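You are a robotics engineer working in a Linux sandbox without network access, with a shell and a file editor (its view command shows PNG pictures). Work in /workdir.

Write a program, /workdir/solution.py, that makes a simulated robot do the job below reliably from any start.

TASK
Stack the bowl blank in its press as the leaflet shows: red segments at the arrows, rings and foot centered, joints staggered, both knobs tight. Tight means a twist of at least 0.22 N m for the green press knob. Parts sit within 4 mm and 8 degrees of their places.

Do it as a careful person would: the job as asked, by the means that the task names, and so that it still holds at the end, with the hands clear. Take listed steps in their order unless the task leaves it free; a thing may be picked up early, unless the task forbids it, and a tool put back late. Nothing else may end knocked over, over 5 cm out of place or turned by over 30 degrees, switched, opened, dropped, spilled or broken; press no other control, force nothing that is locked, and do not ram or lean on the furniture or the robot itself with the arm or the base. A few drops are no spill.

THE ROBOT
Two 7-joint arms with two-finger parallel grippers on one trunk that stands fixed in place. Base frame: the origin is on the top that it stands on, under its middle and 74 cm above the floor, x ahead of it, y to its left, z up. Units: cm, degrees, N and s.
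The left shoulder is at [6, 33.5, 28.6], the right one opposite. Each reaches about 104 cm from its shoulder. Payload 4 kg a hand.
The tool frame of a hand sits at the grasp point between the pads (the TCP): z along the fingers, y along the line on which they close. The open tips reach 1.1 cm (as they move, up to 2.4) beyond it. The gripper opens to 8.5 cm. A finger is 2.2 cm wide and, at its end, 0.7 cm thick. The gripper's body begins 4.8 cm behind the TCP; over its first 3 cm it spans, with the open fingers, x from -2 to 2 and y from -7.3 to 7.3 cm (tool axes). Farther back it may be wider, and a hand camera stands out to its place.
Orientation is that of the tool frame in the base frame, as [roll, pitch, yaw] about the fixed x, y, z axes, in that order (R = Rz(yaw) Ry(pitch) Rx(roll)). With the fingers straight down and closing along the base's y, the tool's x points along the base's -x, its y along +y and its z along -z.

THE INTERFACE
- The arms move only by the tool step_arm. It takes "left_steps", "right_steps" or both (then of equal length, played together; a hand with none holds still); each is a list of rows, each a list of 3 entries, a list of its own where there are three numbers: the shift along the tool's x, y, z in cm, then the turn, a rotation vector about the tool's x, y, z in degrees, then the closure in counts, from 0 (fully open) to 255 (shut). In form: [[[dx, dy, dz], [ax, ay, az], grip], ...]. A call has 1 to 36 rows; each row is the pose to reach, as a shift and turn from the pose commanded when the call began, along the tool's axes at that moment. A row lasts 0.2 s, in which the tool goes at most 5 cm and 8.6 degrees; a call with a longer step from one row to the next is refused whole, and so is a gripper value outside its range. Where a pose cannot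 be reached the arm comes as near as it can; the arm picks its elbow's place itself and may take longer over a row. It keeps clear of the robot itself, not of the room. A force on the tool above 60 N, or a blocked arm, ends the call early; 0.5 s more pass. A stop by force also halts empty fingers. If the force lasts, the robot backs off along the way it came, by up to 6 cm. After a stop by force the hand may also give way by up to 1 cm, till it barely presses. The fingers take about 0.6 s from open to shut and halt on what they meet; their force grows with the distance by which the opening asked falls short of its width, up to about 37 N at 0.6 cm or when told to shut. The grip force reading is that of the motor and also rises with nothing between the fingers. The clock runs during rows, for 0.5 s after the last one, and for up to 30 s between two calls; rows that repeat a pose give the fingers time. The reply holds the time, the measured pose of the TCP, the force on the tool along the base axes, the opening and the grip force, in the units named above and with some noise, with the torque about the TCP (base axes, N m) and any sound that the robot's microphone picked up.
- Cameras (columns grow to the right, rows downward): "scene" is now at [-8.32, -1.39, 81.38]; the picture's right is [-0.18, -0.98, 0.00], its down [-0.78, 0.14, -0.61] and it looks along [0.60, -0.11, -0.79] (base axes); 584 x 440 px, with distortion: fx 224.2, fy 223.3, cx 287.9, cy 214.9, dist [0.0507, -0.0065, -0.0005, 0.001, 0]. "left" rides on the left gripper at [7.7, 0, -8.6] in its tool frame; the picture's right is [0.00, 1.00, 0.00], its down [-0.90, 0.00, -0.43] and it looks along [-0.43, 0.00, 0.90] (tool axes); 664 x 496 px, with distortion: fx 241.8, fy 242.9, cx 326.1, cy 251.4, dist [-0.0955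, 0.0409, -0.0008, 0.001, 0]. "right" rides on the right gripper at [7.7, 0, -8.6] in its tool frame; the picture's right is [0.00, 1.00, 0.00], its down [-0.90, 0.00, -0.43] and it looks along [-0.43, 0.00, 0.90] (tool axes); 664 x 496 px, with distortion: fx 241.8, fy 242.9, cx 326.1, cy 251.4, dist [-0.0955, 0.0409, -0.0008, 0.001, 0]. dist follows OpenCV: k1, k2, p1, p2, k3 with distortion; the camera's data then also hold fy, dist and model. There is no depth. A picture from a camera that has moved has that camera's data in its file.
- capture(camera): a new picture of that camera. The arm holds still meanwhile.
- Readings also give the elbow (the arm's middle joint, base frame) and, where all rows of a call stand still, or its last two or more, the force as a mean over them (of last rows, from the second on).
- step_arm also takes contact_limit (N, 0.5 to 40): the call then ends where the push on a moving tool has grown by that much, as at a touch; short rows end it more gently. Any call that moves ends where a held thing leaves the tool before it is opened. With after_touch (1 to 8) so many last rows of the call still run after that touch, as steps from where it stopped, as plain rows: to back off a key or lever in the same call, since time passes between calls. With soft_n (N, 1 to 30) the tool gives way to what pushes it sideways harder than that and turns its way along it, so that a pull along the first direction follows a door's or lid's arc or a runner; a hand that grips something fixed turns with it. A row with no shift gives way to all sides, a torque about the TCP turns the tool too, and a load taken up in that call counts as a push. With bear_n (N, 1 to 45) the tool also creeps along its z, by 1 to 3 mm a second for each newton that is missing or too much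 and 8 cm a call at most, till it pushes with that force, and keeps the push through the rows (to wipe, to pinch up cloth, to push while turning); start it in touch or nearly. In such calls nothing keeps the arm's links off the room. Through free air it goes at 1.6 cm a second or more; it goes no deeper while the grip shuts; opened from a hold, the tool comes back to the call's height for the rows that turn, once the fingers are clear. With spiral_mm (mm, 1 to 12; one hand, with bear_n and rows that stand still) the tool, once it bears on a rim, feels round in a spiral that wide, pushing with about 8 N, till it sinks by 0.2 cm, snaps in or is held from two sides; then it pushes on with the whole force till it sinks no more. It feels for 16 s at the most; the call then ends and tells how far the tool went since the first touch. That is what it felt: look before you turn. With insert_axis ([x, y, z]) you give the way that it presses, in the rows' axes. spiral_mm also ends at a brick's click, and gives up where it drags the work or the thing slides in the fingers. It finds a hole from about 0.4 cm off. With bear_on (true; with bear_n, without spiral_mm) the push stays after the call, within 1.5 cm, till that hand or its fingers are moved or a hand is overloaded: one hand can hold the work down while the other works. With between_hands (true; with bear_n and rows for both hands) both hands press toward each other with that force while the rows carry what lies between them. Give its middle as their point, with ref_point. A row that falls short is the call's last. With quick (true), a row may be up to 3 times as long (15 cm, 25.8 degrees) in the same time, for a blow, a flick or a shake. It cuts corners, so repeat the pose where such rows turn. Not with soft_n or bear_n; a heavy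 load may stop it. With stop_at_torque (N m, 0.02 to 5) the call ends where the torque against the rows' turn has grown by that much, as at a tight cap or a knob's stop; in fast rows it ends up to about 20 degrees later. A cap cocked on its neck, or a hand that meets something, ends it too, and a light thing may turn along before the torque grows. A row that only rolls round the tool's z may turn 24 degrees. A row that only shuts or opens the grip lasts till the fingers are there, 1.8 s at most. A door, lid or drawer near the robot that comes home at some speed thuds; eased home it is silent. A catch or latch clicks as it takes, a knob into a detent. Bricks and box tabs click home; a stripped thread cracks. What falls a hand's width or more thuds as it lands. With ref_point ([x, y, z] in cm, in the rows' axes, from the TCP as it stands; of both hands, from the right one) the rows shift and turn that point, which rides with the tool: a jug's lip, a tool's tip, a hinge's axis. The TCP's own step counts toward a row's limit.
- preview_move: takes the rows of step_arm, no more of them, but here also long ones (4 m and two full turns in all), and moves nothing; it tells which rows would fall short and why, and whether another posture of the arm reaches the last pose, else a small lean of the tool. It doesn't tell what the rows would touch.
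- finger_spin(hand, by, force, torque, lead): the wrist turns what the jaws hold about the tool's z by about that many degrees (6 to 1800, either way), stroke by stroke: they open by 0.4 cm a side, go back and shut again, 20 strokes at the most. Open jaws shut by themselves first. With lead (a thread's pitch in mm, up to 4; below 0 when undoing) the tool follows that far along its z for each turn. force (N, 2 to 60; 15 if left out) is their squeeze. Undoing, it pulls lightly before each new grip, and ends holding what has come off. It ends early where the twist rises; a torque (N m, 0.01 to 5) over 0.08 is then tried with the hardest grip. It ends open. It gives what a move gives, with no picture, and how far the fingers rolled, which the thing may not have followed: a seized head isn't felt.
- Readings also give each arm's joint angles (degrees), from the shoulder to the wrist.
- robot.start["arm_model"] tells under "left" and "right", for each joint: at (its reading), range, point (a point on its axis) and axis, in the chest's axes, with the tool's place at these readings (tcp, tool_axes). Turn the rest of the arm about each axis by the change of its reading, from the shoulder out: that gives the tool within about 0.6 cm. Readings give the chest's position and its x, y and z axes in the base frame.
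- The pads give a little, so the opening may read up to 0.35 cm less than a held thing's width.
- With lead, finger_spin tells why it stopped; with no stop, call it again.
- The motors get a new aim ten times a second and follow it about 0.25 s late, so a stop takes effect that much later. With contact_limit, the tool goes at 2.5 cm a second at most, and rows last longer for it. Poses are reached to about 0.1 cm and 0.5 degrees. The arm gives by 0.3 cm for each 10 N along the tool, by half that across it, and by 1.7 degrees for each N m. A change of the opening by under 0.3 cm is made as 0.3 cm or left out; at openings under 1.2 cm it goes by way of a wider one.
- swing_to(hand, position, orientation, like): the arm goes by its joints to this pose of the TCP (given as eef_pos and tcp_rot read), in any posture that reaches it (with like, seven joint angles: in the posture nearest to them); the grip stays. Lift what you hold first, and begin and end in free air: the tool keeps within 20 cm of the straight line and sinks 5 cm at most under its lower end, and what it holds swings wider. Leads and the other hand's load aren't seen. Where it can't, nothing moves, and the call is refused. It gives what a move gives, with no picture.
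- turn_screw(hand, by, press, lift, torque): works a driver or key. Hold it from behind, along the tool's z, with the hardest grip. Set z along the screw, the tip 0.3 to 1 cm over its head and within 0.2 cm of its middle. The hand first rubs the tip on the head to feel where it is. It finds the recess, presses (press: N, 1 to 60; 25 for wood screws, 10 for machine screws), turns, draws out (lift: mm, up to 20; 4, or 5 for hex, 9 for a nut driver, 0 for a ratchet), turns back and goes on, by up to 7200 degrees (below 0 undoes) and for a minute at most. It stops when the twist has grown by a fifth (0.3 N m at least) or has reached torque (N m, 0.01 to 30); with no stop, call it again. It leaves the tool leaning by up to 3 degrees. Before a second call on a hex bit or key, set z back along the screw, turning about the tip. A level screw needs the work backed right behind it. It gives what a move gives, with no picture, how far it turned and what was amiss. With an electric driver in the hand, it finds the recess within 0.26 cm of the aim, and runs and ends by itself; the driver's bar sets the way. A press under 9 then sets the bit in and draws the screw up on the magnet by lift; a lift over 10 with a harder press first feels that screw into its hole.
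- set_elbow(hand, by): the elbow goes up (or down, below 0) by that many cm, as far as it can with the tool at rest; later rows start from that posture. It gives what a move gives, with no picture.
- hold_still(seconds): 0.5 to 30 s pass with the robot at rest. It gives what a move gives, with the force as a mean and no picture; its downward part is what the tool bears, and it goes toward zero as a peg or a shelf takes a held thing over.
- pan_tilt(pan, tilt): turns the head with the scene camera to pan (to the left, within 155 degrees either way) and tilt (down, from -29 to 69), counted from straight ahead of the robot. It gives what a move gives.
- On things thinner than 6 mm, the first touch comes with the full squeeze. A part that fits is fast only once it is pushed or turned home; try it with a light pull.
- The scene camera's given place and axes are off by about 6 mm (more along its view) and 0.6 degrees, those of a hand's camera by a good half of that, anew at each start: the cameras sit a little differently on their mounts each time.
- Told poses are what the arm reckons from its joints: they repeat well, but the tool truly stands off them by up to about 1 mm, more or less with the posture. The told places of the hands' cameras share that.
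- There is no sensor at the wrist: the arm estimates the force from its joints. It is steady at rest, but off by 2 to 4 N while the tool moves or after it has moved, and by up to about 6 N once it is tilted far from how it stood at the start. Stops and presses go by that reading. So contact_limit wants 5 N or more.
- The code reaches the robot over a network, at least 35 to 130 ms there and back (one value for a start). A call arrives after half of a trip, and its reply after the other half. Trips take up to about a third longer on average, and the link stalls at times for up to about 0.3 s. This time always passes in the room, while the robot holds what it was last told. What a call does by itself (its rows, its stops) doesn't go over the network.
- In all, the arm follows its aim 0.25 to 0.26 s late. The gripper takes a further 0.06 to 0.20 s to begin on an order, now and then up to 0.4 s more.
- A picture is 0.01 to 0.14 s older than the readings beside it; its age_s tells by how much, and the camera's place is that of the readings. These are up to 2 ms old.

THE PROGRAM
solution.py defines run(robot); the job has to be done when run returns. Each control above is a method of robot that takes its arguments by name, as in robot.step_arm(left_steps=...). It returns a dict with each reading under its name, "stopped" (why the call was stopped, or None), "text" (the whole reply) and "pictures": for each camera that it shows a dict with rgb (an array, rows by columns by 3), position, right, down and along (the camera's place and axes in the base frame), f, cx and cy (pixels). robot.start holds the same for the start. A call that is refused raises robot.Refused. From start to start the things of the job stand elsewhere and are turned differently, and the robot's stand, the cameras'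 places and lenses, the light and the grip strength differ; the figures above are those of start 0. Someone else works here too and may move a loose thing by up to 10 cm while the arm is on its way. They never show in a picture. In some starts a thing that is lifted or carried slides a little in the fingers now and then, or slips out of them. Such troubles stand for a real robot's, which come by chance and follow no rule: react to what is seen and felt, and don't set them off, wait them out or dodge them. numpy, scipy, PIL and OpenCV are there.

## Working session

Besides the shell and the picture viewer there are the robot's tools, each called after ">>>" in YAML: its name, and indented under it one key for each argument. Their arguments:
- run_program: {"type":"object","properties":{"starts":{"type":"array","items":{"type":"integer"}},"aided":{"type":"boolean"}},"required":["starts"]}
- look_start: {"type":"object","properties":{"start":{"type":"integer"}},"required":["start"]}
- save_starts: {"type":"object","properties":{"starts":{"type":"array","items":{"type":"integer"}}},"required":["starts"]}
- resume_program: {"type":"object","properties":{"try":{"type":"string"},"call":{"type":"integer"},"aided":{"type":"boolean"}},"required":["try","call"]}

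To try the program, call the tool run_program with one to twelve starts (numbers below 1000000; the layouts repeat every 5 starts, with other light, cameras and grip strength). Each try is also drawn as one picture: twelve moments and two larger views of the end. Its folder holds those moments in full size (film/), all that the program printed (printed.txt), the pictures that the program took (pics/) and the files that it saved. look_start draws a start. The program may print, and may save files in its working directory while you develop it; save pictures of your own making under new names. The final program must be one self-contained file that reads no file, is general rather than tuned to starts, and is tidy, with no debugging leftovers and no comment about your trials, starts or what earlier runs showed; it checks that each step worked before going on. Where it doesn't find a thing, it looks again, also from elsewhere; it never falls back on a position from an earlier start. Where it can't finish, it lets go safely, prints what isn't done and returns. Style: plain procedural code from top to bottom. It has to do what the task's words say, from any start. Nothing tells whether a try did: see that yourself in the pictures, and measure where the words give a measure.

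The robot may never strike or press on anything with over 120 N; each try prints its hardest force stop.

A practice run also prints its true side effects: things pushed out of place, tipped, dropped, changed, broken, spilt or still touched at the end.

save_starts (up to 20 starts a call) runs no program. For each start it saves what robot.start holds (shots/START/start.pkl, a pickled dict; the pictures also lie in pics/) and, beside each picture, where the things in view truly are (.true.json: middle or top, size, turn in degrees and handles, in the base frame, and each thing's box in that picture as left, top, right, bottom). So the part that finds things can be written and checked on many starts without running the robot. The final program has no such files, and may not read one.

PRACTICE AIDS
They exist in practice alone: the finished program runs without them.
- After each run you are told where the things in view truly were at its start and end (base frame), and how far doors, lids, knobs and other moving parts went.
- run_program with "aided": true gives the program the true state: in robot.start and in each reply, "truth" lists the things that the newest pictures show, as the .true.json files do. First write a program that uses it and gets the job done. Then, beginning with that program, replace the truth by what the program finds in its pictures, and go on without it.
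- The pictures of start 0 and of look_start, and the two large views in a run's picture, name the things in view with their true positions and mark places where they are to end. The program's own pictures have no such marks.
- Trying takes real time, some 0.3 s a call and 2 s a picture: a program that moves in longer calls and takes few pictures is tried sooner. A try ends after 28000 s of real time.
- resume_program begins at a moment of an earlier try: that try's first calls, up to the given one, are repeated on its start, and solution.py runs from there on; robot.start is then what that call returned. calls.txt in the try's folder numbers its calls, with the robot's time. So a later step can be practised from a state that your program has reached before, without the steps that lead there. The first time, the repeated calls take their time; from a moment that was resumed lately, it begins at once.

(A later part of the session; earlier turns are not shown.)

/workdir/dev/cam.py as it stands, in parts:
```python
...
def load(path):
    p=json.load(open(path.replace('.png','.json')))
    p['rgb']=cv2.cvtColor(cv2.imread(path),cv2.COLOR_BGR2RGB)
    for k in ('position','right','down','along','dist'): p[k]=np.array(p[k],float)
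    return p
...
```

>>> run_program:
  starts: [35,36,37,38,39,40]

```text
start 35: the program ran to its end; ended at 1217 s after 678 calls; force stops 0; side effects: none; picture: runs/033_start35/film.png
truly, at the start (base frame, cm): bowl press middle [41.1, 3.7, 7.1], turned 48.0 degrees; red segment middle [23.1, -25.6, 2.0], turned 135.0 degrees; pale segment middle [23.0, -35.0, 2.0], turned -42.0 degrees; dark segment middle [18.4, -20.9, 2.0], turned 139.0 degrees; pale segment middle [37.2, -20.8, 2.0], turned 138.0 degrees; red segment middle [27.9, -11.5, 2.0], turned 136.0 degrees; pale segment middle [27.8, -20.9, 2.0], turned -47.0 degrees; dark segment middle [27.7, -30.3, 2.0], turned 131.0 degrees; pale segment middle [13.6, -25.7, 2.0], turned -49.0 degrees; red segment middle [32.5, -25.5, 2.0], turned -47.0 degrees; pale segment middle [23.1, -16.2, 2.0], turned -44.0 degrees; dark segment middle [32.5, -16.1, 2.0], turned 138.0 degrees; pale segment middle [18.3, -30.3, 2.0], turned -41.0 degrees; large glued ring middle [67.0, 13.2, 1.8], turned 42.0 degrees; small glued ring middle [56.3, 25.3, 1.8], turned 52.0 degrees; bowl foot middle [20.2, -6.7, 2.3], turned 45.0 degrees
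truly, at the end (base frame, cm): bowl press middle [41.0, 3.9, 7.1], turned 46.0 degrees; red segment middle [34.7, 2.0, 3.2], turned -164.0 degrees; dark segment middle [36.2, 8.5, 3.2], turned 136.0 degrees; pale segment middle [36.5, -0.9, 3.2], turned -134.0 degrees; pale segment middle [39.2, 10.3, 3.2], turned 106.0 degrees; dark segment middle [47.3, 5.7, 3.2], turned 16.0 degrees; pale segment middle [42.8, -2.5, 3.2], turned -74.0 degrees; red segment middle [45.8, -0.7, 3.2], turned -44.0 degrees; pale segment middle [34.6, 5.4, 3.2], turned 166.0 degrees; dark segment middle [39.4, -2.5, 3.2], turned -104.0 degrees; pale segment middle [47.4, 2.2, 3.2], turned -14.0 degrees; large glued ring middle [41.0, 3.8, 5.2], turned 31.0 degrees; small glued ring middle [41.0, 3.8, 7.0], turned 46.0 degrees; bowl foot middle [41.0, 3.8, 9.3], turned 64.0 degrees; press bar middle [41.0, 3.7, 11.8], turned -134.0 degrees; green press knob middle [33.0, -4.4, 14.4], turned -41.0 degrees
The blank is stacked and both knobs are tight.

start 36: the program ran to its end; ended at 1040 s after 597 calls; force stops 0; side effects: none; picture: runs/033_start36/film.png
truly, at the start (base frame, cm): bowl press middle [40.8, 3.5, 7.1], turned 42.0 degrees; red segment middle [23.0, -25.6, 2.0], turned 135.0 degrees; pale segment middle [22.9, -35.0, 2.0], turned -42.0 degrees; dark segment middle [18.3, -20.9, 2.0], turned 139.0 degrees; pale segment middle [37.1, -20.8, 2.0], turned 138.0 degrees; red segment middle [27.8, -11.4, 2.0], turned 136.0 degrees; pale segment middle [27.7, -20.8, 2.0], turned -47.0 degrees; dark segment middle [27.6, -30.2, 2.0], turned 131.0 degrees; pale segment middle [13.6, -25.6, 2.0], turned -49.0 degrees; red segment middle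 [32.4, -25.5, 2.0], turned -47.0 degrees; pale segment middle [23.0, -16.2, 2.0], turned -44.0 degrees; dark segment middle [32.5, -16.1, 2.0], turned 138.0 degrees; pale segment middle [18.2, -30.3, 2.0], turned -41.0 degrees; large glued ring middle [67.8, 14.5, 1.8], turned 47.0 degrees; small glued ring middle [56.2, 25.6, 1.8], turned 57.0 degrees; bowl foot middle [20.1, -6.7, 2.3], turned 45.0 degrees
truly, at the end (base frame, cm): bowl press middle [40.8, 3.6, 7.1], turned 42.0 degrees; red segment middle [34.4, 2.3, 3.2], turned -168.0 degrees; dark segment middle [47.2, 4.8, 3.2], turned 12.0 degrees; pale segment middle [35.8, -0.8, 3.2], turned -139.0 degrees; pale segment middle [34.5, 5.7, 3.2], turned 162.0 degrees; dark segment middle [36.5, 8.5, 3.2], turned 131.0 degrees; pale segment middle [42.2, -2.9, 3.2], turned -79.0 degrees; red segment middle [45.2, -1.3, 3.2], turned -49.0 degrees; pale segment middle [39.6, 10.1, 3.2], turned 101.0 degrees; dark segment middle [38.8, -2.7, 3.2], turned -109.0 degrees; pale segment middle [47.1, 1.5, 3.2], turned -19.0 degrees; large glued ring middle [40.8, 3.6, 5.2], turned 57.0 degrees; small glued ring middle [40.8, 3.6, 7.0], turned 41.0 degrees; bowl foot middle [40.8, 3.7, 9.3], turned 53.0 degrees; press bar middle [40.8, 3.6, 11.8], turned -138.0 degrees; green press knob middle [32.2, -4.1, 14.4], turned 57.0 degrees
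The blank is stacked and both knobs are tight.

start 37: the program ran to its end; ended at 1085 s after 604 calls; force stops 0; side effects: none; picture: runs/033_start37/film.png
truly, at the start (base frame, cm): bowl press middle [43.6, 1.6, 7.1], turned 43.0 degrees; red segment middle [23.7, -26.7, 2.0], turned 134.0 degrees; pale segment middle [23.4, -36.1, 2.0], turned -44.0 degrees; dark segment middle [19.1, -22.0, 2.0], turned 138.0 degrees; pale segment middle [37.9, -22.3, 2.0], turned 137.0 degrees; red segment middle [28.8, -12.7, 2.0], turned 135.0 degrees; pale segment middle [28.5, -22.1, 2.0], turned -48.0 degrees; dark segment middle [28.2, -31.5, 2.0], turned 130.0 degrees; pale segment middle [14.3, -26.6, 2.0], turned -50.0 degrees; red segment middle [33.1, -26.9, 2.0], turned -48.0 degrees; pale segment middle [23.9, -17.3, 2.0], turned -46.0 degrees; dark segment middle [33.4, -17.5, 2.0], turned 137.0 degrees; pale segment middle [18.8, -31.4, 2.0], turned -42.0 degrees; large glued ring middle [66.5, 18.0, 1.8], turned 38.0 degrees; small glued ring middle [56.5, 30.6, 1.8], turned 48.0 degrees; bowl foot middle [21.2, -7.8, 2.3], turned 44.0 degrees
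truly, at the end (base frame, cm): bowl press middle [43.7, 1.8, 7.1], turned 42.0 degrees; red segment middle [37.3, 0.5, 3.2], turned -169.0 degrees; pale segment middle [38.9, -2.6, 3.2], turned -139.0 degrees; dark segment middle [50.2, 3.0, 3.2], turned 11.0 degrees; red segment middle [45.8, 8.0, 3.2], turned 72.0 degrees; pale segment middle [37.5, 3.9, 3.2], turned 161.0 degrees; dark segment middle [39.4, 6.7, 3.2], turned 132.0 degrees; pale segment middle [42.5, 8.2, 3.2], turned 102.0 degrees; red segment middle [48.1, -3.2, 3.2], turned -48.0 degrees; pale segment middle [45.0, -4.7, 3.2], turned -79.0 degrees; dark segment middle [41.7, -4.4, 3.2], turned -109.0 degrees; pale segment middle [50.0, -0.4, 3.2], turned -18.0 degrees; large glued ring middle [43.7, 1.8, 5.2], turned 26.0 degrees; small glued ring middle [43.8, 1.8, 7.0], turned 71.0 degrees; bowl foot middle [43.7, 1.8, 9.3], turned 81.0 degrees; press bar middle [43.7, 1.8, 11.8], turned -139.0 degrees
The blank is stacked and both knobs are tight.

start 38: the program ran to its end; ended at 1058 s after 587 calls; force stops 0; side effects: none; picture: runs/033_start38/film.png
truly, at the start (base frame, cm): bowl press middle [42.7, 3.2, 7.1], turned 40.0 degrees; red segment middle [23.1, -25.6, 2.0], turned 135.0 degrees; pale segment middle [23.0, -35.0, 2.0], turned -42.0 degrees; dark segment middle [18.4, -20.9, 2.0], turned 139.0 degrees; pale segment middle [37.2, -20.8, 2.0], turned 138.0 degrees; red segment middle [27.9, -11.5, 2.0], turned 136.0 degrees; pale segment middle [27.8, -20.9, 2.0], turned -47.0 degrees; dark segment middle [27.7, -30.3, 2.0], turned 131.0 degrees; pale segment middle [13.6, -25.7, 2.0], turned -49.0 degrees; red segment middle [32.5, -25.5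, 2.0], turned -47.0 degrees; pale segment middle [23.1, -16.2, 2.0], turned -44.0 degrees; dark segment middle [32.5, -16.1, 2.0], turned 138.0 degrees; pale segment middle [18.3, -30.3, 2.0], turned -41.0 degrees; large glued ring middle [67.2, 15.2, 1.8], turned 38.0 degrees; small glued ring middle [57.2, 27.8, 1.8], turned 48.0 degrees; bowl foot middle [20.2, -6.7, 2.3], turned 45.0 degrees
truly, at the end (base frame, cm): bowl press middle [42.3, 3.2, 7.1], turned 40.0 degrees; red segment middle [35.8, 2.1, 3.2], turned -170.0 degrees; pale segment middle [47.4, 7.5, 3.2], turned 40.0 degrees; dark segment middle [48.7, 4.3, 3.2], turned 10.0 degrees; pale segment middle [37.2, -1.1, 3.2], turned -140.0 degrees; red segment middle [44.6, 9.4, 3.2], turned 70.0 degrees; pale segment middle [36.2, 5.5, 3.2], turned 160.0 degrees; dark segment middle [38.1, 8.3, 3.2], turned 130.0 degrees; pale segment middle [41.2, 9.8, 3.2], turned 100.0 degrees; red segment middle [46.6, -1.9, 3.2], turned -50.0 degrees; pale segment middle [43.5, -3.3, 3.2], turned -80.0 degrees; dark segment middle [40.1, -3.0, 3.2], turned -110.0 degrees; pale segment middle [48.5, 0.9, 3.2], turned -20.0 degrees; large glued ring middle [42.4, 3.3, 5.2], turned 25.0 degrees; small glued ring middle [42.3, 3.3, 7.0], turned 40.0 degrees; bowl foot middle [42.3, 3.3, 9.3], turned 32.0 degrees
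The blank is stacked and both knobs are tight.

start 39: the program ran to its end; ended at 1128 s after 635 calls; force stops 0; side effects: none; picture: runs/033_start39/film.png
truly, at the start (base frame, cm): bowl press middle [42.7, 3.6, 7.1], turned 43.0 degrees; red segment middle [23.1, -25.6, 2.0], turned 135.0 degrees; pale segment middle [23.0, -35.0, 2.0], turned -42.0 degrees; dark segment middle [18.4, -20.9, 2.0], turned 139.0 degrees; pale segment middle [37.2, -20.8, 2.0], turned 138.0 degrees; red segment middle [27.9, -11.4, 2.0], turned 136.0 degrees; pale segment middle [27.8, -20.9, 2.0], turned -47.0 degrees; dark segment middle [27.7, -30.3, 2.0], turned 131.0 degrees; pale segment middle [13.7, -25.7, 2.0], turned -49.0 degrees; red segment middle [32.5, -25.5, 2.0], turned -47.0 degrees; pale segment middle [23.1, -16.2, 2.0], turned -44.0 degrees; dark segment middle [32.5, -16.1, 2.0], turned 138.0 degrees; pale segment middle [18.3, -30.3, 2.0], turned -41.0 degrees; large glued ring middle [66.8, 14.3, 1.8], turned 45.0 degrees; small glued ring middle [55.4, 25.7, 1.8], turned 55.0 degrees; bowl foot middle [20.2, -6.7, 2.3], turned 45.0 degrees
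truly, at the end (base frame, cm): bowl press middle [42.8, 3.6, 7.1], turned 42.0 degrees; red segment middle [36.3, 2.2, 3.2], turned -168.0 degrees; pale segment middle [37.9, -0.8, 3.2], turned -138.0 degrees; dark segment middle [49.2, 5.0, 3.2], turned 12.0 degrees; pale segment middle [36.5, 5.6, 3.2], turned 162.0 degrees; dark segment middle [38.3, 8.5, 3.2], turned 132.0 degrees; red segment middle [47.3, -1.3, 3.2], turned -48.0 degrees; pale segment middle [44.2, -2.8, 3.2], turned -78.0 degrees; dark segment middle [40.8, -2.7, 3.2], turned -108.0 degrees; pale segment middle [49.0, 1.6, 3.2], turned -18.0 degrees; large glued ring middle [42.8, 3.6, 5.2], turned 57.0 degrees; small glued ring middle [42.8, 3.6, 7.0], turned 42.0 degrees; bowl foot middle [42.9, 3.5, 9.3], turned 35.0 degrees; press bar middle [42.8, 3.6, 11.8], turned -138.0 degrees; green press knob middle [34.2, -4.1, 14.4], turned -49.0 degrees; green press knob middle [51.3, 11.3, 14.4], turned 44.0 degrees
The blank is stacked and both knobs are tight.

start 40: the program ran to its end; ended at 1309 s after 708 calls; force stops 0; side effects: none; picture: runs/033_start40/film.png
truly, at the start (base frame, cm): bowl press middle [41.1, 3.7, 7.1], turned 48.0 degrees; red segment middle [23.1, -25.6, 2.0], turned 135.0 degrees; pale segment middle [23.0, -35.0, 2.0], turned -42.0 degrees; dark segment middle [18.4, -20.9, 2.0], turned 139.0 degrees; pale segment middle [37.2, -20.8, 2.0], turned 138.0 degrees; red segment middle [27.9, -11.5, 2.0], turned 136.0 degrees; pale segment middle [27.8, -20.9, 2.0], turned -47.0 degrees; dark segment middle [27.7, -30.3, 2.0], turned 131.0 degrees; pale segment middle [13.6, -25.7, 2.0], turned -49.0 degrees; red segment middle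 [32.5, -25.5, 2.0], turned -47.0 degrees; pale segment middle [23.1, -16.2, 2.0], turned -44.0 degrees; dark segment middle [32.5, -16.1, 2.0], turned 138.0 degrees; pale segment middle [18.3, -30.3, 2.0], turned -41.0 degrees; large glued ring middle [67.0, 13.2, 1.8], turned 42.0 degrees; small glued ring middle [56.3, 25.3, 1.8], turned 52.0 degrees; bowl foot middle [20.2, -6.7, 2.3], turned 45.0 degrees
truly, at the end (base frame, cm): bowl press middle [41.1, 4.0, 7.1], turned 47.0 degrees; red segment middle [34.8, 2.0, 3.2], turned -163.0 degrees; dark segment middle [47.4, 5.8, 3.2], turned 17.0 degrees; pale segment middle [36.6, -0.8, 3.2], turned -133.0 degrees; pale segment middle [34.7, 5.4, 3.2], turned 167.0 degrees; dark segment middle [36.2, 8.5, 3.2], turned 137.0 degrees; red segment middle [45.9, -0.6, 3.2], turned -43.0 degrees; pale segment middle [43.0, -2.4, 3.2], turned -73.0 degrees; dark segment middle [39.6, -2.5, 3.2], turned -103.0 degrees; pale segment middle [47.5, 2.4, 3.2], turned -13.0 degrees; large glued ring middle [41.1, 4.0, 5.2], turned 2.0 degrees; small glued ring middle [41.1, 3.9, 7.0], turned 47.0 degrees; bowl foot middle [41.1, 3.8, 9.3], turned 30.0 degrees; press bar middle [41.1, 3.9, 11.8], turned 47.0 degrees; green press knob middle [33.2, -4.4, 14.4], turned -62.0 degrees; green press knob middle [48.9, 12.4, 14.4], turned 55.0 degrees
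The blank is stacked and both knobs are tight.
```

>>> run_program:
  starts: [41,42,43,44,45,46]

```text
start 41: the program ran to its end; ended at 1125 s after 664 calls; force stops 0; side effects: none; picture: runs/034_start41/film.png
truly, at the start (base frame, cm): bowl press middle [40.8, 3.5, 7.1], turned 42.0 degrees; red segment middle [23.0, -25.6, 2.0], turned 135.0 degrees; pale segment middle [22.9, -35.0, 2.0], turned -42.0 degrees; dark segment middle [18.3, -20.9, 2.0], turned 139.0 degrees; pale segment middle [37.1, -20.8, 2.0], turned 138.0 degrees; red segment middle [27.8, -11.4, 2.0], turned 136.0 degrees; pale segment middle [27.7, -20.8, 2.0], turned -47.0 degrees; dark segment middle [27.6, -30.2, 2.0], turned 131.0 degrees; pale segment middle [13.6, -25.6, 2.0], turned -49.0 degrees; red segment middle [32.4, -25.5, 2.0], turned -47.0 degrees; pale segment middle [23.0, -16.2, 2.0], turned -44.0 degrees; dark segment middle [32.5, -16.1, 2.0], turned 138.0 degrees; pale segment middle [18.2, -30.3, 2.0], turned -41.0 degrees; large glued ring middle [67.8, 14.5, 1.8], turned 47.0 degrees; small glued ring middle [56.2, 25.6, 1.8], turned 57.0 degrees; bowl foot middle [20.1, -6.7, 2.3], turned 45.0 degrees
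truly, at the end (base frame, cm): bowl press middle [40.9, 3.6, 7.1], turned 41.0 degrees; red segment middle [34.3, 2.3, 3.2], turned -169.0 degrees; dark segment middle [47.3, 4.9, 3.2], turned 11.0 degrees; pale segment middle [35.9, -0.7, 3.2], turned -139.0 degrees; red segment middle [43.0, 9.9, 3.2], turned 71.0 degrees; pale segment middle [34.5, 5.7, 3.2], turned 161.0 degrees; dark segment middle [36.5, 8.6, 3.2], turned 131.0 degrees; pale segment middle [42.1, -2.9, 3.2], turned -79.0 degrees; red segment middle [45.2, -1.4, 3.2], turned -49.0 degrees; pale segment middle [39.6, 10.1, 3.2], turned 101.0 degrees; dark segment middle [38.7, -2.6, 3.2], turned -109.0 degrees; pale segment middle [47.1, 1.4, 3.2], turned -19.0 degrees; large glued ring middle [40.8, 3.6, 5.2], turned 26.0 degrees; small glued ring middle [40.8, 3.6, 7.0], turned 41.0 degrees; bowl foot middle [40.8, 3.7, 9.3], turned 32.0 degrees; press bar middle [40.7, 3.6, 11.8], turned -139.0 degrees
The blank is stacked and both knobs are tight.

start 42: the program ran to its end; ended at 1068 s after 581 calls; force stops 0; side effects: none; picture: runs/034_start42/film.png
truly, at the start (base frame, cm): bowl press middle [43.6, 1.6, 7.1], turned 43.0 degrees; red segment middle [23.7, -26.7, 2.0], turned 134.0 degrees; pale segment middle [23.4, -36.1, 2.0], turned -44.0 degrees; dark segment middle [19.1, -22.0, 2.0], turned 138.0 degrees; pale segment middle [37.9, -22.3, 2.0], turned 137.0 degrees; red segment middle [28.8, -12.7, 2.0], turned 135.0 degrees; pale segment middle [28.5, -22.1, 2.0], turned -48.0 degrees; dark segment middle [28.2, -31.5, 2.0], turned 130.0 degrees; pale segment middle [14.3, -26.6, 2.0], turned -50.0 degrees; red segment middle [33.1, -26.9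, 2.0], turned -48.0 degrees; pale segment middle [23.9, -17.3, 2.0], turned -46.0 degrees; dark segment middle [33.4, -17.5, 2.0], turned 137.0 degrees; pale segment middle [18.8, -31.4, 2.0], turned -42.0 degrees; large glued ring middle [66.5, 18.0, 1.8], turned 38.0 degrees; small glued ring middle [56.5, 30.6, 1.8], turned 48.0 degrees; bowl foot middle [21.2, -7.8, 2.3], turned 44.0 degrees
truly, at the end (base frame, cm): bowl press middle [43.7, 1.8, 7.1], turned 43.0 degrees; red segment middle [37.3, 0.3, 3.2], turned -167.0 degrees; dark segment middle [50.1, 3.2, 3.2], turned 13.0 degrees; pale segment middle [38.9, -2.7, 3.2], turned -137.0 degrees; pale segment middle [37.4, 3.8, 3.2], turned 163.0 degrees; dark segment middle [39.2, 6.7, 3.2], turned 133.0 degrees; red segment middle [48.2, -3.1, 3.2], turned -47.0 degrees; pale segment middle [45.2, -4.7, 3.2], turned -77.0 degrees; dark segment middle [41.7, -4.5, 3.2], turned -107.0 degrees; pale segment middle [50.0, -0.2, 3.2], turned -17.0 degrees; large glued ring middle [43.8, 1.8, 5.2], turned 28.0 degrees; small glued ring middle [43.8, 1.8, 7.0], turned 43.0 degrees; bowl foot middle [43.8, 1.8, 9.3], turned 57.0 degrees; press bar middle [43.6, 1.7, 11.8], turned -137.0 degrees; green press knob middle [35.2, -6.0, 14.4], turned -89.0 degrees; green press knob middle [52.1, 9.6, 14.4], turned 62.0 degrees
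The blank is stacked and both knobs are tight.

start 43: the program ran to its end; ended at 1126 s after 586 calls; force stops 0; side effects: none; picture: runs/034_start43/film.png
truly, at the start (base frame, cm): bowl press middle [42.7, 3.2, 7.1], turned 40.0 degrees; red segment middle [23.1, -25.6, 2.0], turned 135.0 degrees; pale segment middle [23.0, -35.0, 2.0], turned -42.0 degrees; dark segment middle [18.4, -20.9, 2.0], turned 139.0 degrees; pale segment middle [37.2, -20.8, 2.0], turned 138.0 degrees; red segment middle [27.9, -11.5, 2.0], turned 136.0 degrees; pale segment middle [27.8, -20.9, 2.0], turned -47.0 degrees; dark segment middle [27.7, -30.3, 2.0], turned 131.0 degrees; pale segment middle [13.6, -25.7, 2.0], turned -49.0 degrees; red segment middle [32.5, -25.5, 2.0], turned -47.0 degrees; pale segment middle [23.1, -16.2, 2.0], turned -44.0 degrees; dark segment middle [32.5, -16.1, 2.0], turned 138.0 degrees; pale segment middle [18.3, -30.3, 2.0], turned -41.0 degrees; large glued ring middle [67.2, 15.2, 1.8], turned 38.0 degrees; small glued ring middle [57.2, 27.8, 1.8], turned 48.0 degrees; bowl foot middle [20.2, -6.7, 2.3], turned 45.0 degrees
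truly, at the end (base frame, cm): bowl press middle [42.7, 3.4, 7.1], turned 37.0 degrees; red segment middle [36.2, 2.7, 3.2], turned -173.0 degrees; dark segment middle [49.2, 4.2, 3.2], turned 7.0 degrees; pale segment middle [37.4, -0.6, 3.2], turned -143.0 degrees; red segment middle [45.3, 9.5, 3.2], turned 67.0 degrees; pale segment middle [36.7, 6.0, 3.2], turned 157.0 degrees; dark segment middle [38.8, 8.7, 3.2], turned 127.0 degrees; pale segment middle [42.0, 9.9, 3.2], turned 97.0 degrees; red segment middle [46.7, -1.9, 3.2], turned -53.0 degrees; pale segment middle [43.6, -3.2, 3.2], turned -83.0 degrees; dark segment middle [40.2, -2.7, 3.2], turned -113.0 degrees; pale segment middle [48.7, 0.8, 3.2], turned -23.0 degrees; large glued ring middle [42.7, 3.3, 5.2], turned 21.0 degrees; small glued ring middle [42.7, 3.5, 7.0], turned 36.0 degrees; bowl foot middle [42.8, 3.5, 9.3], turned 29.0 degrees; press bar middle [42.7, 3.5, 11.8], turned -143.0 degrees
The blank is stacked and both knobs are tight.

start 44: the program ran to its end; ended at 1516 s after 740 calls; force stops 0; side effects: none; picture: runs/034_start44/film.png
truly, at the start (base frame, cm): bowl press middle [42.7, 3.6, 7.1], turned 43.0 degrees; red segment middle [23.1, -25.6, 2.0], turned 135.0 degrees; pale segment middle [23.0, -35.0, 2.0], turned -42.0 degrees; dark segment middle [18.4, -20.9, 2.0], turned 139.0 degrees; pale segment middle [37.2, -20.8, 2.0], turned 138.0 degrees; red segment middle [27.9, -11.4, 2.0], turned 136.0 degrees; pale segment middle [27.8, -20.9, 2.0], turned -47.0 degrees; dark segment middle [27.7, -30.3, 2.0], turned 131.0 degrees; pale segment middle [13.7, -25.7, 2.0], turned -49.0 degrees; red segment middle [32.5, -25.5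, 2.0], turned -47.0 degrees; pale segment middle [23.1, -16.2, 2.0], turned -44.0 degrees; dark segment middle [32.5, -16.1, 2.0], turned 138.0 degrees; pale segment middle [18.3, -30.3, 2.0], turned -41.0 degrees; large glued ring middle [66.8, 14.3, 1.8], turned 45.0 degrees; small glued ring middle [55.4, 25.7, 1.8], turned 55.0 degrees; bowl foot middle [20.2, -6.7, 2.3], turned 45.0 degrees
truly, at the end (base frame, cm): bowl press middle [42.7, 3.6, 7.1], turned 43.0 degrees; red segment middle [36.3, 2.1, 3.2], turned -167.0 degrees; dark segment middle [49.1, 4.9, 3.2], turned 12.0 degrees; pale segment middle [37.8, -0.9, 3.2], turned -137.0 degrees; red segment middle [44.6, 9.8, 3.2], turned 72.0 degrees; pale segment middle [44.1, -2.9, 3.2], turned -78.0 degrees; dark segment middle [38.3, 8.4, 3.2], turned 133.0 degrees; pale segment middle [41.2, 10.0, 3.2], turned 103.0 degrees; red segment middle [47.1, -1.4, 3.2], turned -48.0 degrees; pale segment middle [36.4, 5.5, 3.2], turned 163.0 degrees; dark segment middle [40.7, -2.7, 3.2], turned -108.0 degrees; pale segment middle [48.9, 1.6, 3.2], turned -17.0 degrees; large glued ring middle [42.7, 3.5, 5.2], turned 27.0 degrees; small glued ring middle [42.7, 3.5, 7.0], turned 72.0 degrees; bowl foot middle [42.7, 3.7, 9.3], turned 61.0 degrees; press bar middle [42.7, 3.6, 11.8], turned 42.0 degrees
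The blank is stacked and both knobs are tight.

start 45: the program ran to its end; ended at 1135 s after 616 calls; force stops 0; side effects: none; picture: runs/034_start45/film.png
truly, at the start (base frame, cm): bowl press middle [41.1, 3.7, 7.1], turned 48.0 degrees; red segment middle [23.1, -25.6, 2.0], turned 135.0 degrees; pale segment middle [23.0, -35.0, 2.0], turned -42.0 degrees; dark segment middle [18.4, -20.9, 2.0], turned 139.0 degrees; pale segment middle [37.2, -20.8, 2.0], turned 138.0 degrees; red segment middle [27.9, -11.5, 2.0], turned 136.0 degrees; pale segment middle [27.8, -20.9, 2.0], turned -47.0 degrees; dark segment middle [27.7, -30.3, 2.0], turned 131.0 degrees; pale segment middle [13.6, -25.7, 2.0], turned -49.0 degrees; red segment middle [32.5, -25.5, 2.0], turned -47.0 degrees; pale segment middle [23.1, -16.2, 2.0], turned -44.0 degrees; dark segment middle [32.5, -16.1, 2.0], turned 138.0 degrees; pale segment middle [18.3, -30.3, 2.0], turned -41.0 degrees; large glued ring middle [67.0, 13.2, 1.8], turned 42.0 degrees; small glued ring middle [56.3, 25.3, 1.8], turned 52.0 degrees; bowl foot middle [20.2, -6.7, 2.3], turned 45.0 degrees
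truly, at the end (base frame, cm): bowl press middle [41.1, 3.9, 7.1], turned 47.0 degrees; red segment middle [34.7, 1.9, 3.2], turned -163.0 degrees; pale segment middle [36.6, -0.9, 3.2], turned -133.0 degrees; dark segment middle [47.4, 5.8, 3.2], turned 17.0 degrees; dark segment middle [36.3, 8.4, 3.2], turned 137.0 degrees; pale segment middle [43.1, -2.4, 3.2], turned -73.0 degrees; red segment middle [46.0, -0.7, 3.2], turned -43.0 degrees; pale segment middle [34.7, 5.4, 3.2], turned 167.0 degrees; dark segment middle [39.7, -2.6, 3.2], turned -104.0 degrees; pale segment middle [47.5, 2.4, 3.2], turned -13.0 degrees; large glued ring middle [41.1, 3.9, 5.2], turned 32.0 degrees; small glued ring middle [41.1, 3.9, 7.0], turned 78.0 degrees; bowl foot middle [41.1, 3.9, 9.3], turned 87.0 degrees; press bar middle [41.1, 3.8, 11.8], turned -133.0 degrees; green press knob middle [33.2, -4.5, 14.4], turned -77.0 degrees; green press knob middle [48.9, 12.3, 14.4], turned 57.0 degrees
The blank is stacked and both knobs are tight.

start 46: the program ran to its end; ended at 1236 s after 655 calls; force stops 0; side effects: none; picture: runs/034_start46/film.png
truly, at the start (base frame, cm): bowl press middle [40.8, 3.5, 7.1], turned 42.0 degrees; red segment middle [23.0, -25.6, 2.0], turned 135.0 degrees; pale segment middle [22.9, -35.0, 2.0], turned -42.0 degrees; dark segment middle [18.3, -20.9, 2.0], turned 139.0 degrees; pale segment middle [37.1, -20.8, 2.0], turned 138.0 degrees; red segment middle [27.8, -11.4, 2.0], turned 136.0 degrees; pale segment middle [27.7, -20.8, 2.0], turned -47.0 degrees; dark segment middle [27.6, -30.2, 2.0], turned 131.0 degrees; pale segment middle [13.6, -25.6, 2.0], turned -49.0 degrees; red segment middle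 [32.4, -25.5, 2.0], turned -47.0 degrees; pale segment middle [23.0, -16.2, 2.0], turned -44.0 degrees; dark segment middle [32.5, -16.1, 2.0], turned 138.0 degrees; pale segment middle [18.2, -30.3, 2.0], turned -41.0 degrees; large glued ring middle [67.8, 14.5, 1.8], turned 47.0 degrees; small glued ring middle [56.2, 25.6, 1.8], turned 57.0 degrees; bowl foot middle [20.1, -6.7, 2.3], turned 45.0 degrees
truly, at the end (base frame, cm): bowl press middle [40.7, 3.5, 7.1], turned 41.0 degrees; red segment middle [34.3, 2.2, 3.2], turned -169.0 degrees; dark segment middle [47.2, 4.7, 3.2], turned 11.0 degrees; pale segment middle [35.8, -0.8, 3.2], turned -139.0 degrees; red segment middle [42.9, 9.7, 3.2], turned 71.0 degrees; pale segment middle [34.5, 5.6, 3.2], turned 161.0 degrees; dark segment middle [36.4, 8.5, 3.2], turned 131.0 degrees; pale segment middle [42.1, -3.0, 3.2], turned -79.0 degrees; red segment middle [45.1, -1.5, 3.2], turned -49.0 degrees; pale segment middle [39.5, 10.0, 3.2], turned 101.0 degrees; dark segment middle [38.7, -2.7, 3.2], turned -109.0 degrees; pale segment middle [47.0, 1.3, 3.2], turned -19.0 degrees; large glued ring middle [40.7, 3.5, 5.2], turned -4.0 degrees; small glued ring middle [40.8, 3.5, 7.0], turned 41.0 degrees; bowl foot middle [40.7, 3.5, 9.3], turned 41.0 degrees; press bar middle [40.7, 3.5, 11.8], turned 41.0 degrees
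The blank is stacked and both knobs are tight.
```

```bash
cd /workdir && ls runs/034_start44 runs/034_start44/film; ls runs/034_start44/pics | head -5; head -c 600 runs/034_start44/pics/$(ls runs/034_start44/pics | grep json | tail -1); echo; for d in runs/033_* runs/034_*; do echo $d $(awk '{print $4}' $d/calls.txt | sort | uniq -c | tr -s ' \n' ' ') "| extra:" $(awk 'NF>4' $d/calls.txt | wc -l); done
```

```text
runs/034_start44:
calls.txt
film
film.png
pics
printed.txt
solution.py

runs/034_start44/film:
00_0s.png
01_45s.png
02_121s.png
03_159s.png
04_225s.png
05_323s.png
06_460s.png
07_668s.png
08_954s.png
09_1122s.png
10_1311s.png
11_1516s.png
000_left.json
000_left.png
000_right.json
000_right.png
000_scene.json
{"position": [55.8, 17.62, 28.75], "right": [0.8043, -0.5943, 0.0028], "down": [-0.5365, -0.724, 0.4337], "along": [-0.2557, -0.3503, -0.9011], "f": 241.8, "cx": 326.1, "cy": 251.4, "fy": 242.9, "dist": [-0.0955, 0.0409, -0.0008, 0.001, 0], "model": "radial", "age_s": 0.045}
runs/033_start35 126 capture 36 preview_move 15 set_elbow 501 step_arm | extra: 0
runs/033_start36 96 capture 21 preview_move 15 set_elbow 465 step_arm | extra: 0
runs/033_start37 100 capture 25 preview_move 14 set_elbow 464 step_arm 1 swing_to | extra: 0
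runs/033_start38 101 capture 26 preview_move 15 set_elbow 445 step_arm | extra: 0
runs/033_start39 108 capture 27 preview_move 19 set_elbow 481 step_arm | extra: 0
runs/033_start40 138 capture 41 preview_move 18 set_elbow 511 step_arm | extra: 0
runs/034_start41 106 capture 24 preview_move 17 set_elbow 517 step_arm | extra: 0
runs/034_start42 95 capture 21 preview_move 14 set_elbow 451 step_arm | extra: 0
runs/034_start43 98 capture 24 preview_move 10 set_elbow 454 step_arm | extra: 0
runs/034_start44 146 capture 52 preview_move 16 set_elbow 525 step_arm 1 swing_to | extra: 0
runs/034_start45 105 capture 25 preview_move 12 set_elbow 474 step_arm | extra: 0
runs/034_start46 115 capture 30 preview_move 17 set_elbow 493 step_arm | extra: 0
```

```bash
cd /workdir && cat > dev/seq.py <<'EOF'
import sys,glob,json,numpy as np,os
PRESS={0:(41.1,3.7),1:(40.8,3.5),2:(43.6,1.6),3:(42.7,3.2),4:(42.7,3.6)}
for d in sys.argv[1:]:
    n=int(d.split('start')[1]); c=np.array(PRESS[n%5]); out=[]
    for f in sorted(glob.glob(d+'/pics/*.json'),key=lambda f:int(os.path.basename(f).split('_')[0]))[3:]:
        j=json.load(open(f)); R=np.array([j['right'],j['down'],j['along']]).T
        cam=np.array([[0,1,0],[-.9,0,-.43],[-.43,0,.9]]).T
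        tcp=np.array(j['position'])-R@np.linalg.inv(cam)@np.array([7.7,0,-8.6])
        r=np.linalg.norm(tcp[:2]-c); k=int(os.path.basename(f).split('_')[0])
        out.append((k,'s' if tcp[2]>19.5 and not 10.5<r<12.5 else 'h' if r<12.8 else 'P'))
    s=''.join(x for _,x in out); print(d[-7:],s)
    print('     odd:',[out[i][0] for i in range(len(s)-1) if s[i]=='P' and s[i+1]!='h'])
EOF
python3 dev/seq.py runs/033_* runs/034_*; ls runs/034_start44/pics | tail -3
```

```text
start35 ssssssssssPhhhPhhhPhhhPhhhPhhhPhhhPhhhPhhhPhhhPssssssssssPhhhPhhhssssssPhhhPhhhPhhhPhhhssssssPshhPhhhhhhssssPhhhhhPhhhhhhhhhhh
     odd: [232, 412]
start36 ssssssssssPhhhPhhhPhhhPhhhPhhhPhhhPhhhPhhhPhhhPhhhPhhhPhhhPhhhPhhhPhhhPshhPhhhhhPhhhhhhhhhhhhhhh
     odd: [343]
start37 ssssssssssPhhhPhhhPhhhPhhhPhhhPhhhPhhhPhhhPhhhPhhhPhhhPhhhPhhhPhhhPhhhssssssssPshhPhhhhhPhhhhhhhhhhh
     odd: [366]
start38 ssssssssssPhhhPhhhPhhhPssPhhhPhhhPhhhPhhhssssssPhhhPhhhPhhhPhhhPhhhPhhhPhhhPhhhPshhPhhhhhhhPhhhhhhhhh
     odd: [104, 375]
start39 ssssssssssssPhhhPhhhPhhhPhhhPhhhPhhhPhhhPhhhssssssPhhhPhhhPhhhhPhhhPhssPhssPhhhPhhhPhhhPshhPhhhhhPhhhhhhhhhh
     odd: [416]
start40 ssssssssssPhhhPhhhPhhhPhhhPhhhPhhhPssPhhhPhhhPhhhPhhhPhhhPhhhssssssssssssssssssssssssshsshssssssssPhhhPhhhPhhhPhhhPshhPhhhhhhPhhhhhhhhhhhh
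     odd: [174, 484]
start41 ssssssssssPhhhPhhhPhhhPhhhPhhhPhhhPhhhPhhhhPhhhPhhhPhhhssssssPhhhPhhhPhhhPhhhPshhPhhhhhhPhhhhhhhhhhhhhhhhh
     odd: [371]
start42 ssssssssssPhhhPhhhPhhhPhhhPhhhPhhhPhhhPhhhPhhhPhhhPhhhPhhhPhhhPhhhPhhhPshhPhhhhhhPhhhhhhhhhhhhh
     odd: [342]
start43 ssssssssssssPhhhPhhhPhhhPhhhPhhhPhhhPhhhPhhhhPhhhPhhhPhhhPhhhPhhhPhhhPhhhPshhPhhhhhPssPhhhhhhhhhhh
     odd: [347, 453]
start44 ssssssssssPssPhhhPhhhPssPssssssssssPhhhPhhhPhhhPhhhPsssssssssssssssshsPssssssssPhhhPhhhPhhhPhhhPhhhPhhhPhhhPhhhPhhhPssssssssPshhssPhhhhhPhhhhhhhhh
     odd: [44, 103, 120, 244, 307, 506, 537]
start45 ssssssssssPhhhPhhhPhhhPhhhPhhhssssssPhhhPhhhPhhhPhhhPhhhPhhhPhhhPhhhPhhhPhhhPshhssPhhhhhhPhhhhhhhhhhhhhhh
     odd: [361]
start46 ssssssssssPhhhPhhhPhhhhPhhhPhhhPhhhPhhhPhhhhhhssssPhhhhPhhhPhhhPhhhssssssPhhhssssssPhhhPhhhPhhhPshhPhhhhhPhhhhhhhhh
     odd: [449]
765_left.png
779_left.json
779_left.png
```

```bash
cd /workdir && cat > dev/epi.py <<'EOF'
import sys,glob,os,cv2,numpy as np
rows=[]
for spec in sys.argv[1:]:
    d,k,step,*c=spec.split(':'); d=glob.glob(f'/workdir/runs/03[34]_start{d}')[0]; n=int(c[0]) if c else 5
    fs=sorted(glob.glob(d+'/pics/*.png'),key=lambda f:int(os.path.basename(f).split('_')[0]))
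    fs=[f for f in fs if int(os.path.basename(f).split('_')[0])>=int(k)][::int(step)][:n]
    ims=[]
    for f in fs:
        im=cv2.resize(cv2.imread(f),(398,298),interpolation=cv2.INTER_AREA); cv2.putText(im,d[-2:]+' '+os.path.basename(f)[:5],(4,16),0,0.55,(0,255,255),2); ims.append(im)
    rows.append(np.hstack(ims+[np.zeros_like(ims[0])]*(n-len(ims))))
cv2.imwrite('/workdir/dev/v/a.png',np.vstack(rows))
EOF
python3 dev/epi.py 44:44:1:4 44:103:1:4 44:244:2:4 44:307:2:4 44:506:1:4
```

```text
(no output)
```

View /workdir/dev/v/a.png

```text
The path /workdir/dev/v/a.png does not exist. Please provide a valid path.
```

```bash
cd /workdir && sed -i 's#/workdir/dev/v/a.png#/workdir/v/a.png#' dev/epi.py && mkdir -p v && python3 dev/epi.py 44:44:1:4 44:103:1:4 44:244:2:4 44:307:2:4 44:506:1:4 && ls -la v/a.png
```

```text
-rw-r--r-- 1 agent agent 3861855 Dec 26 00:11 v/a.png
```

View /workdir/v/a.png

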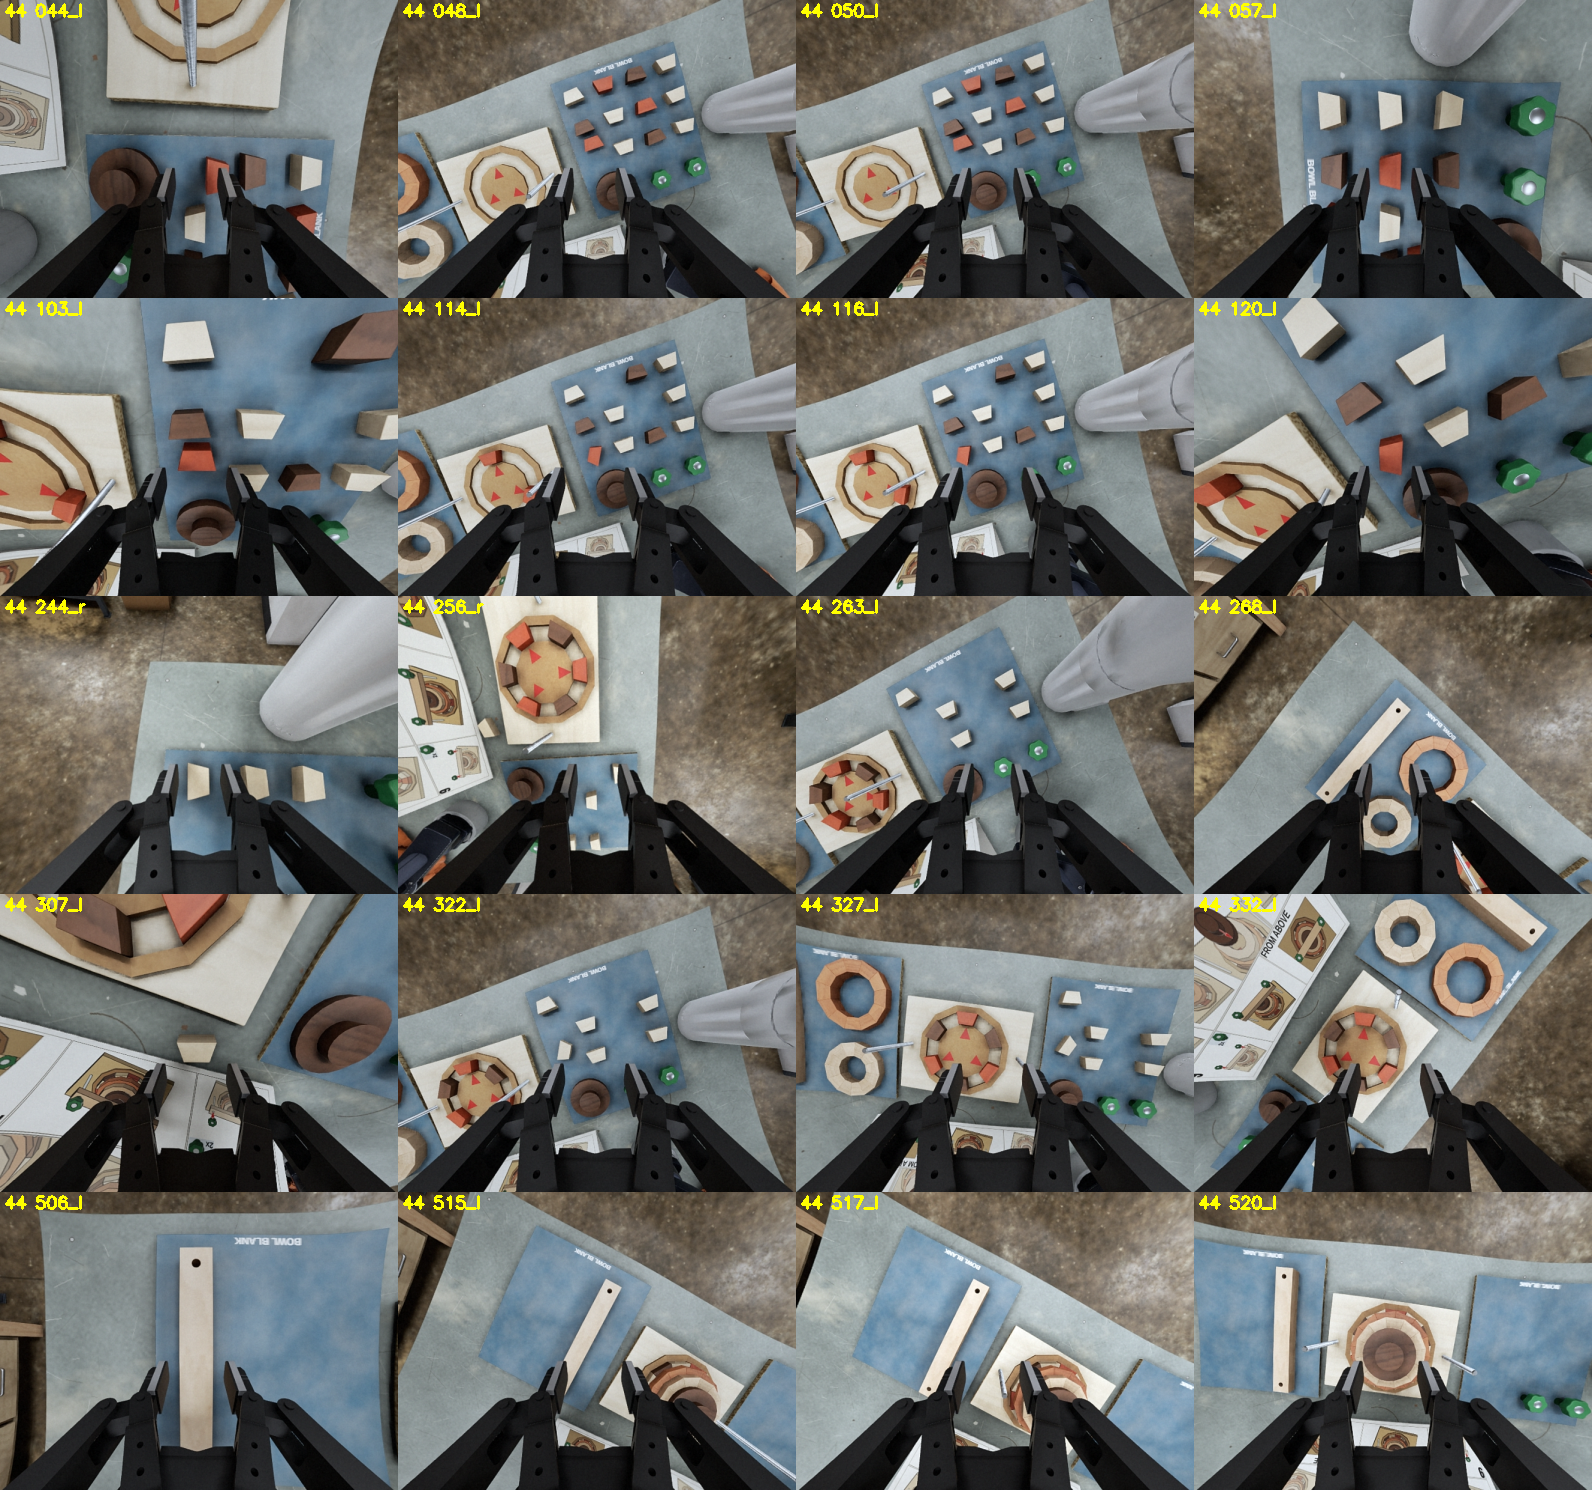

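```bash
cd /workdir && python3 - <<'EOF'
import glob,os
for s,idx in ((39,(60,76)),(40,(58,68)),(46,(38,50))):
    d=glob.glob(f'runs/03[34]_start{s}')[0]
    ks=sorted(int(os.path.basename(f).split('_')[0]) for f in glob.glob(d+'/pics/*.json'))[3:]
    print(s,ks[idx[0]:idx[1]])
EOF
```

```text
39 [298, 304, 311, 314, 321, 323, 330, 333, 339, 346, 348, 351, 357, 364, 366, 369]
40 [293, 295, 302, 306, 308, 313, 315, 320, 322, 325]
46 [195, 199, 205, 207, 213, 219, 223, 230, 245, 247, 251, 253]
```

```bash
cd /workdir && python3 dev/epi.py 35:232:1:4 40:295:1:4 39:314:1:4 46:213:1:4 43:453:1:4
```

```text
(no output)
```

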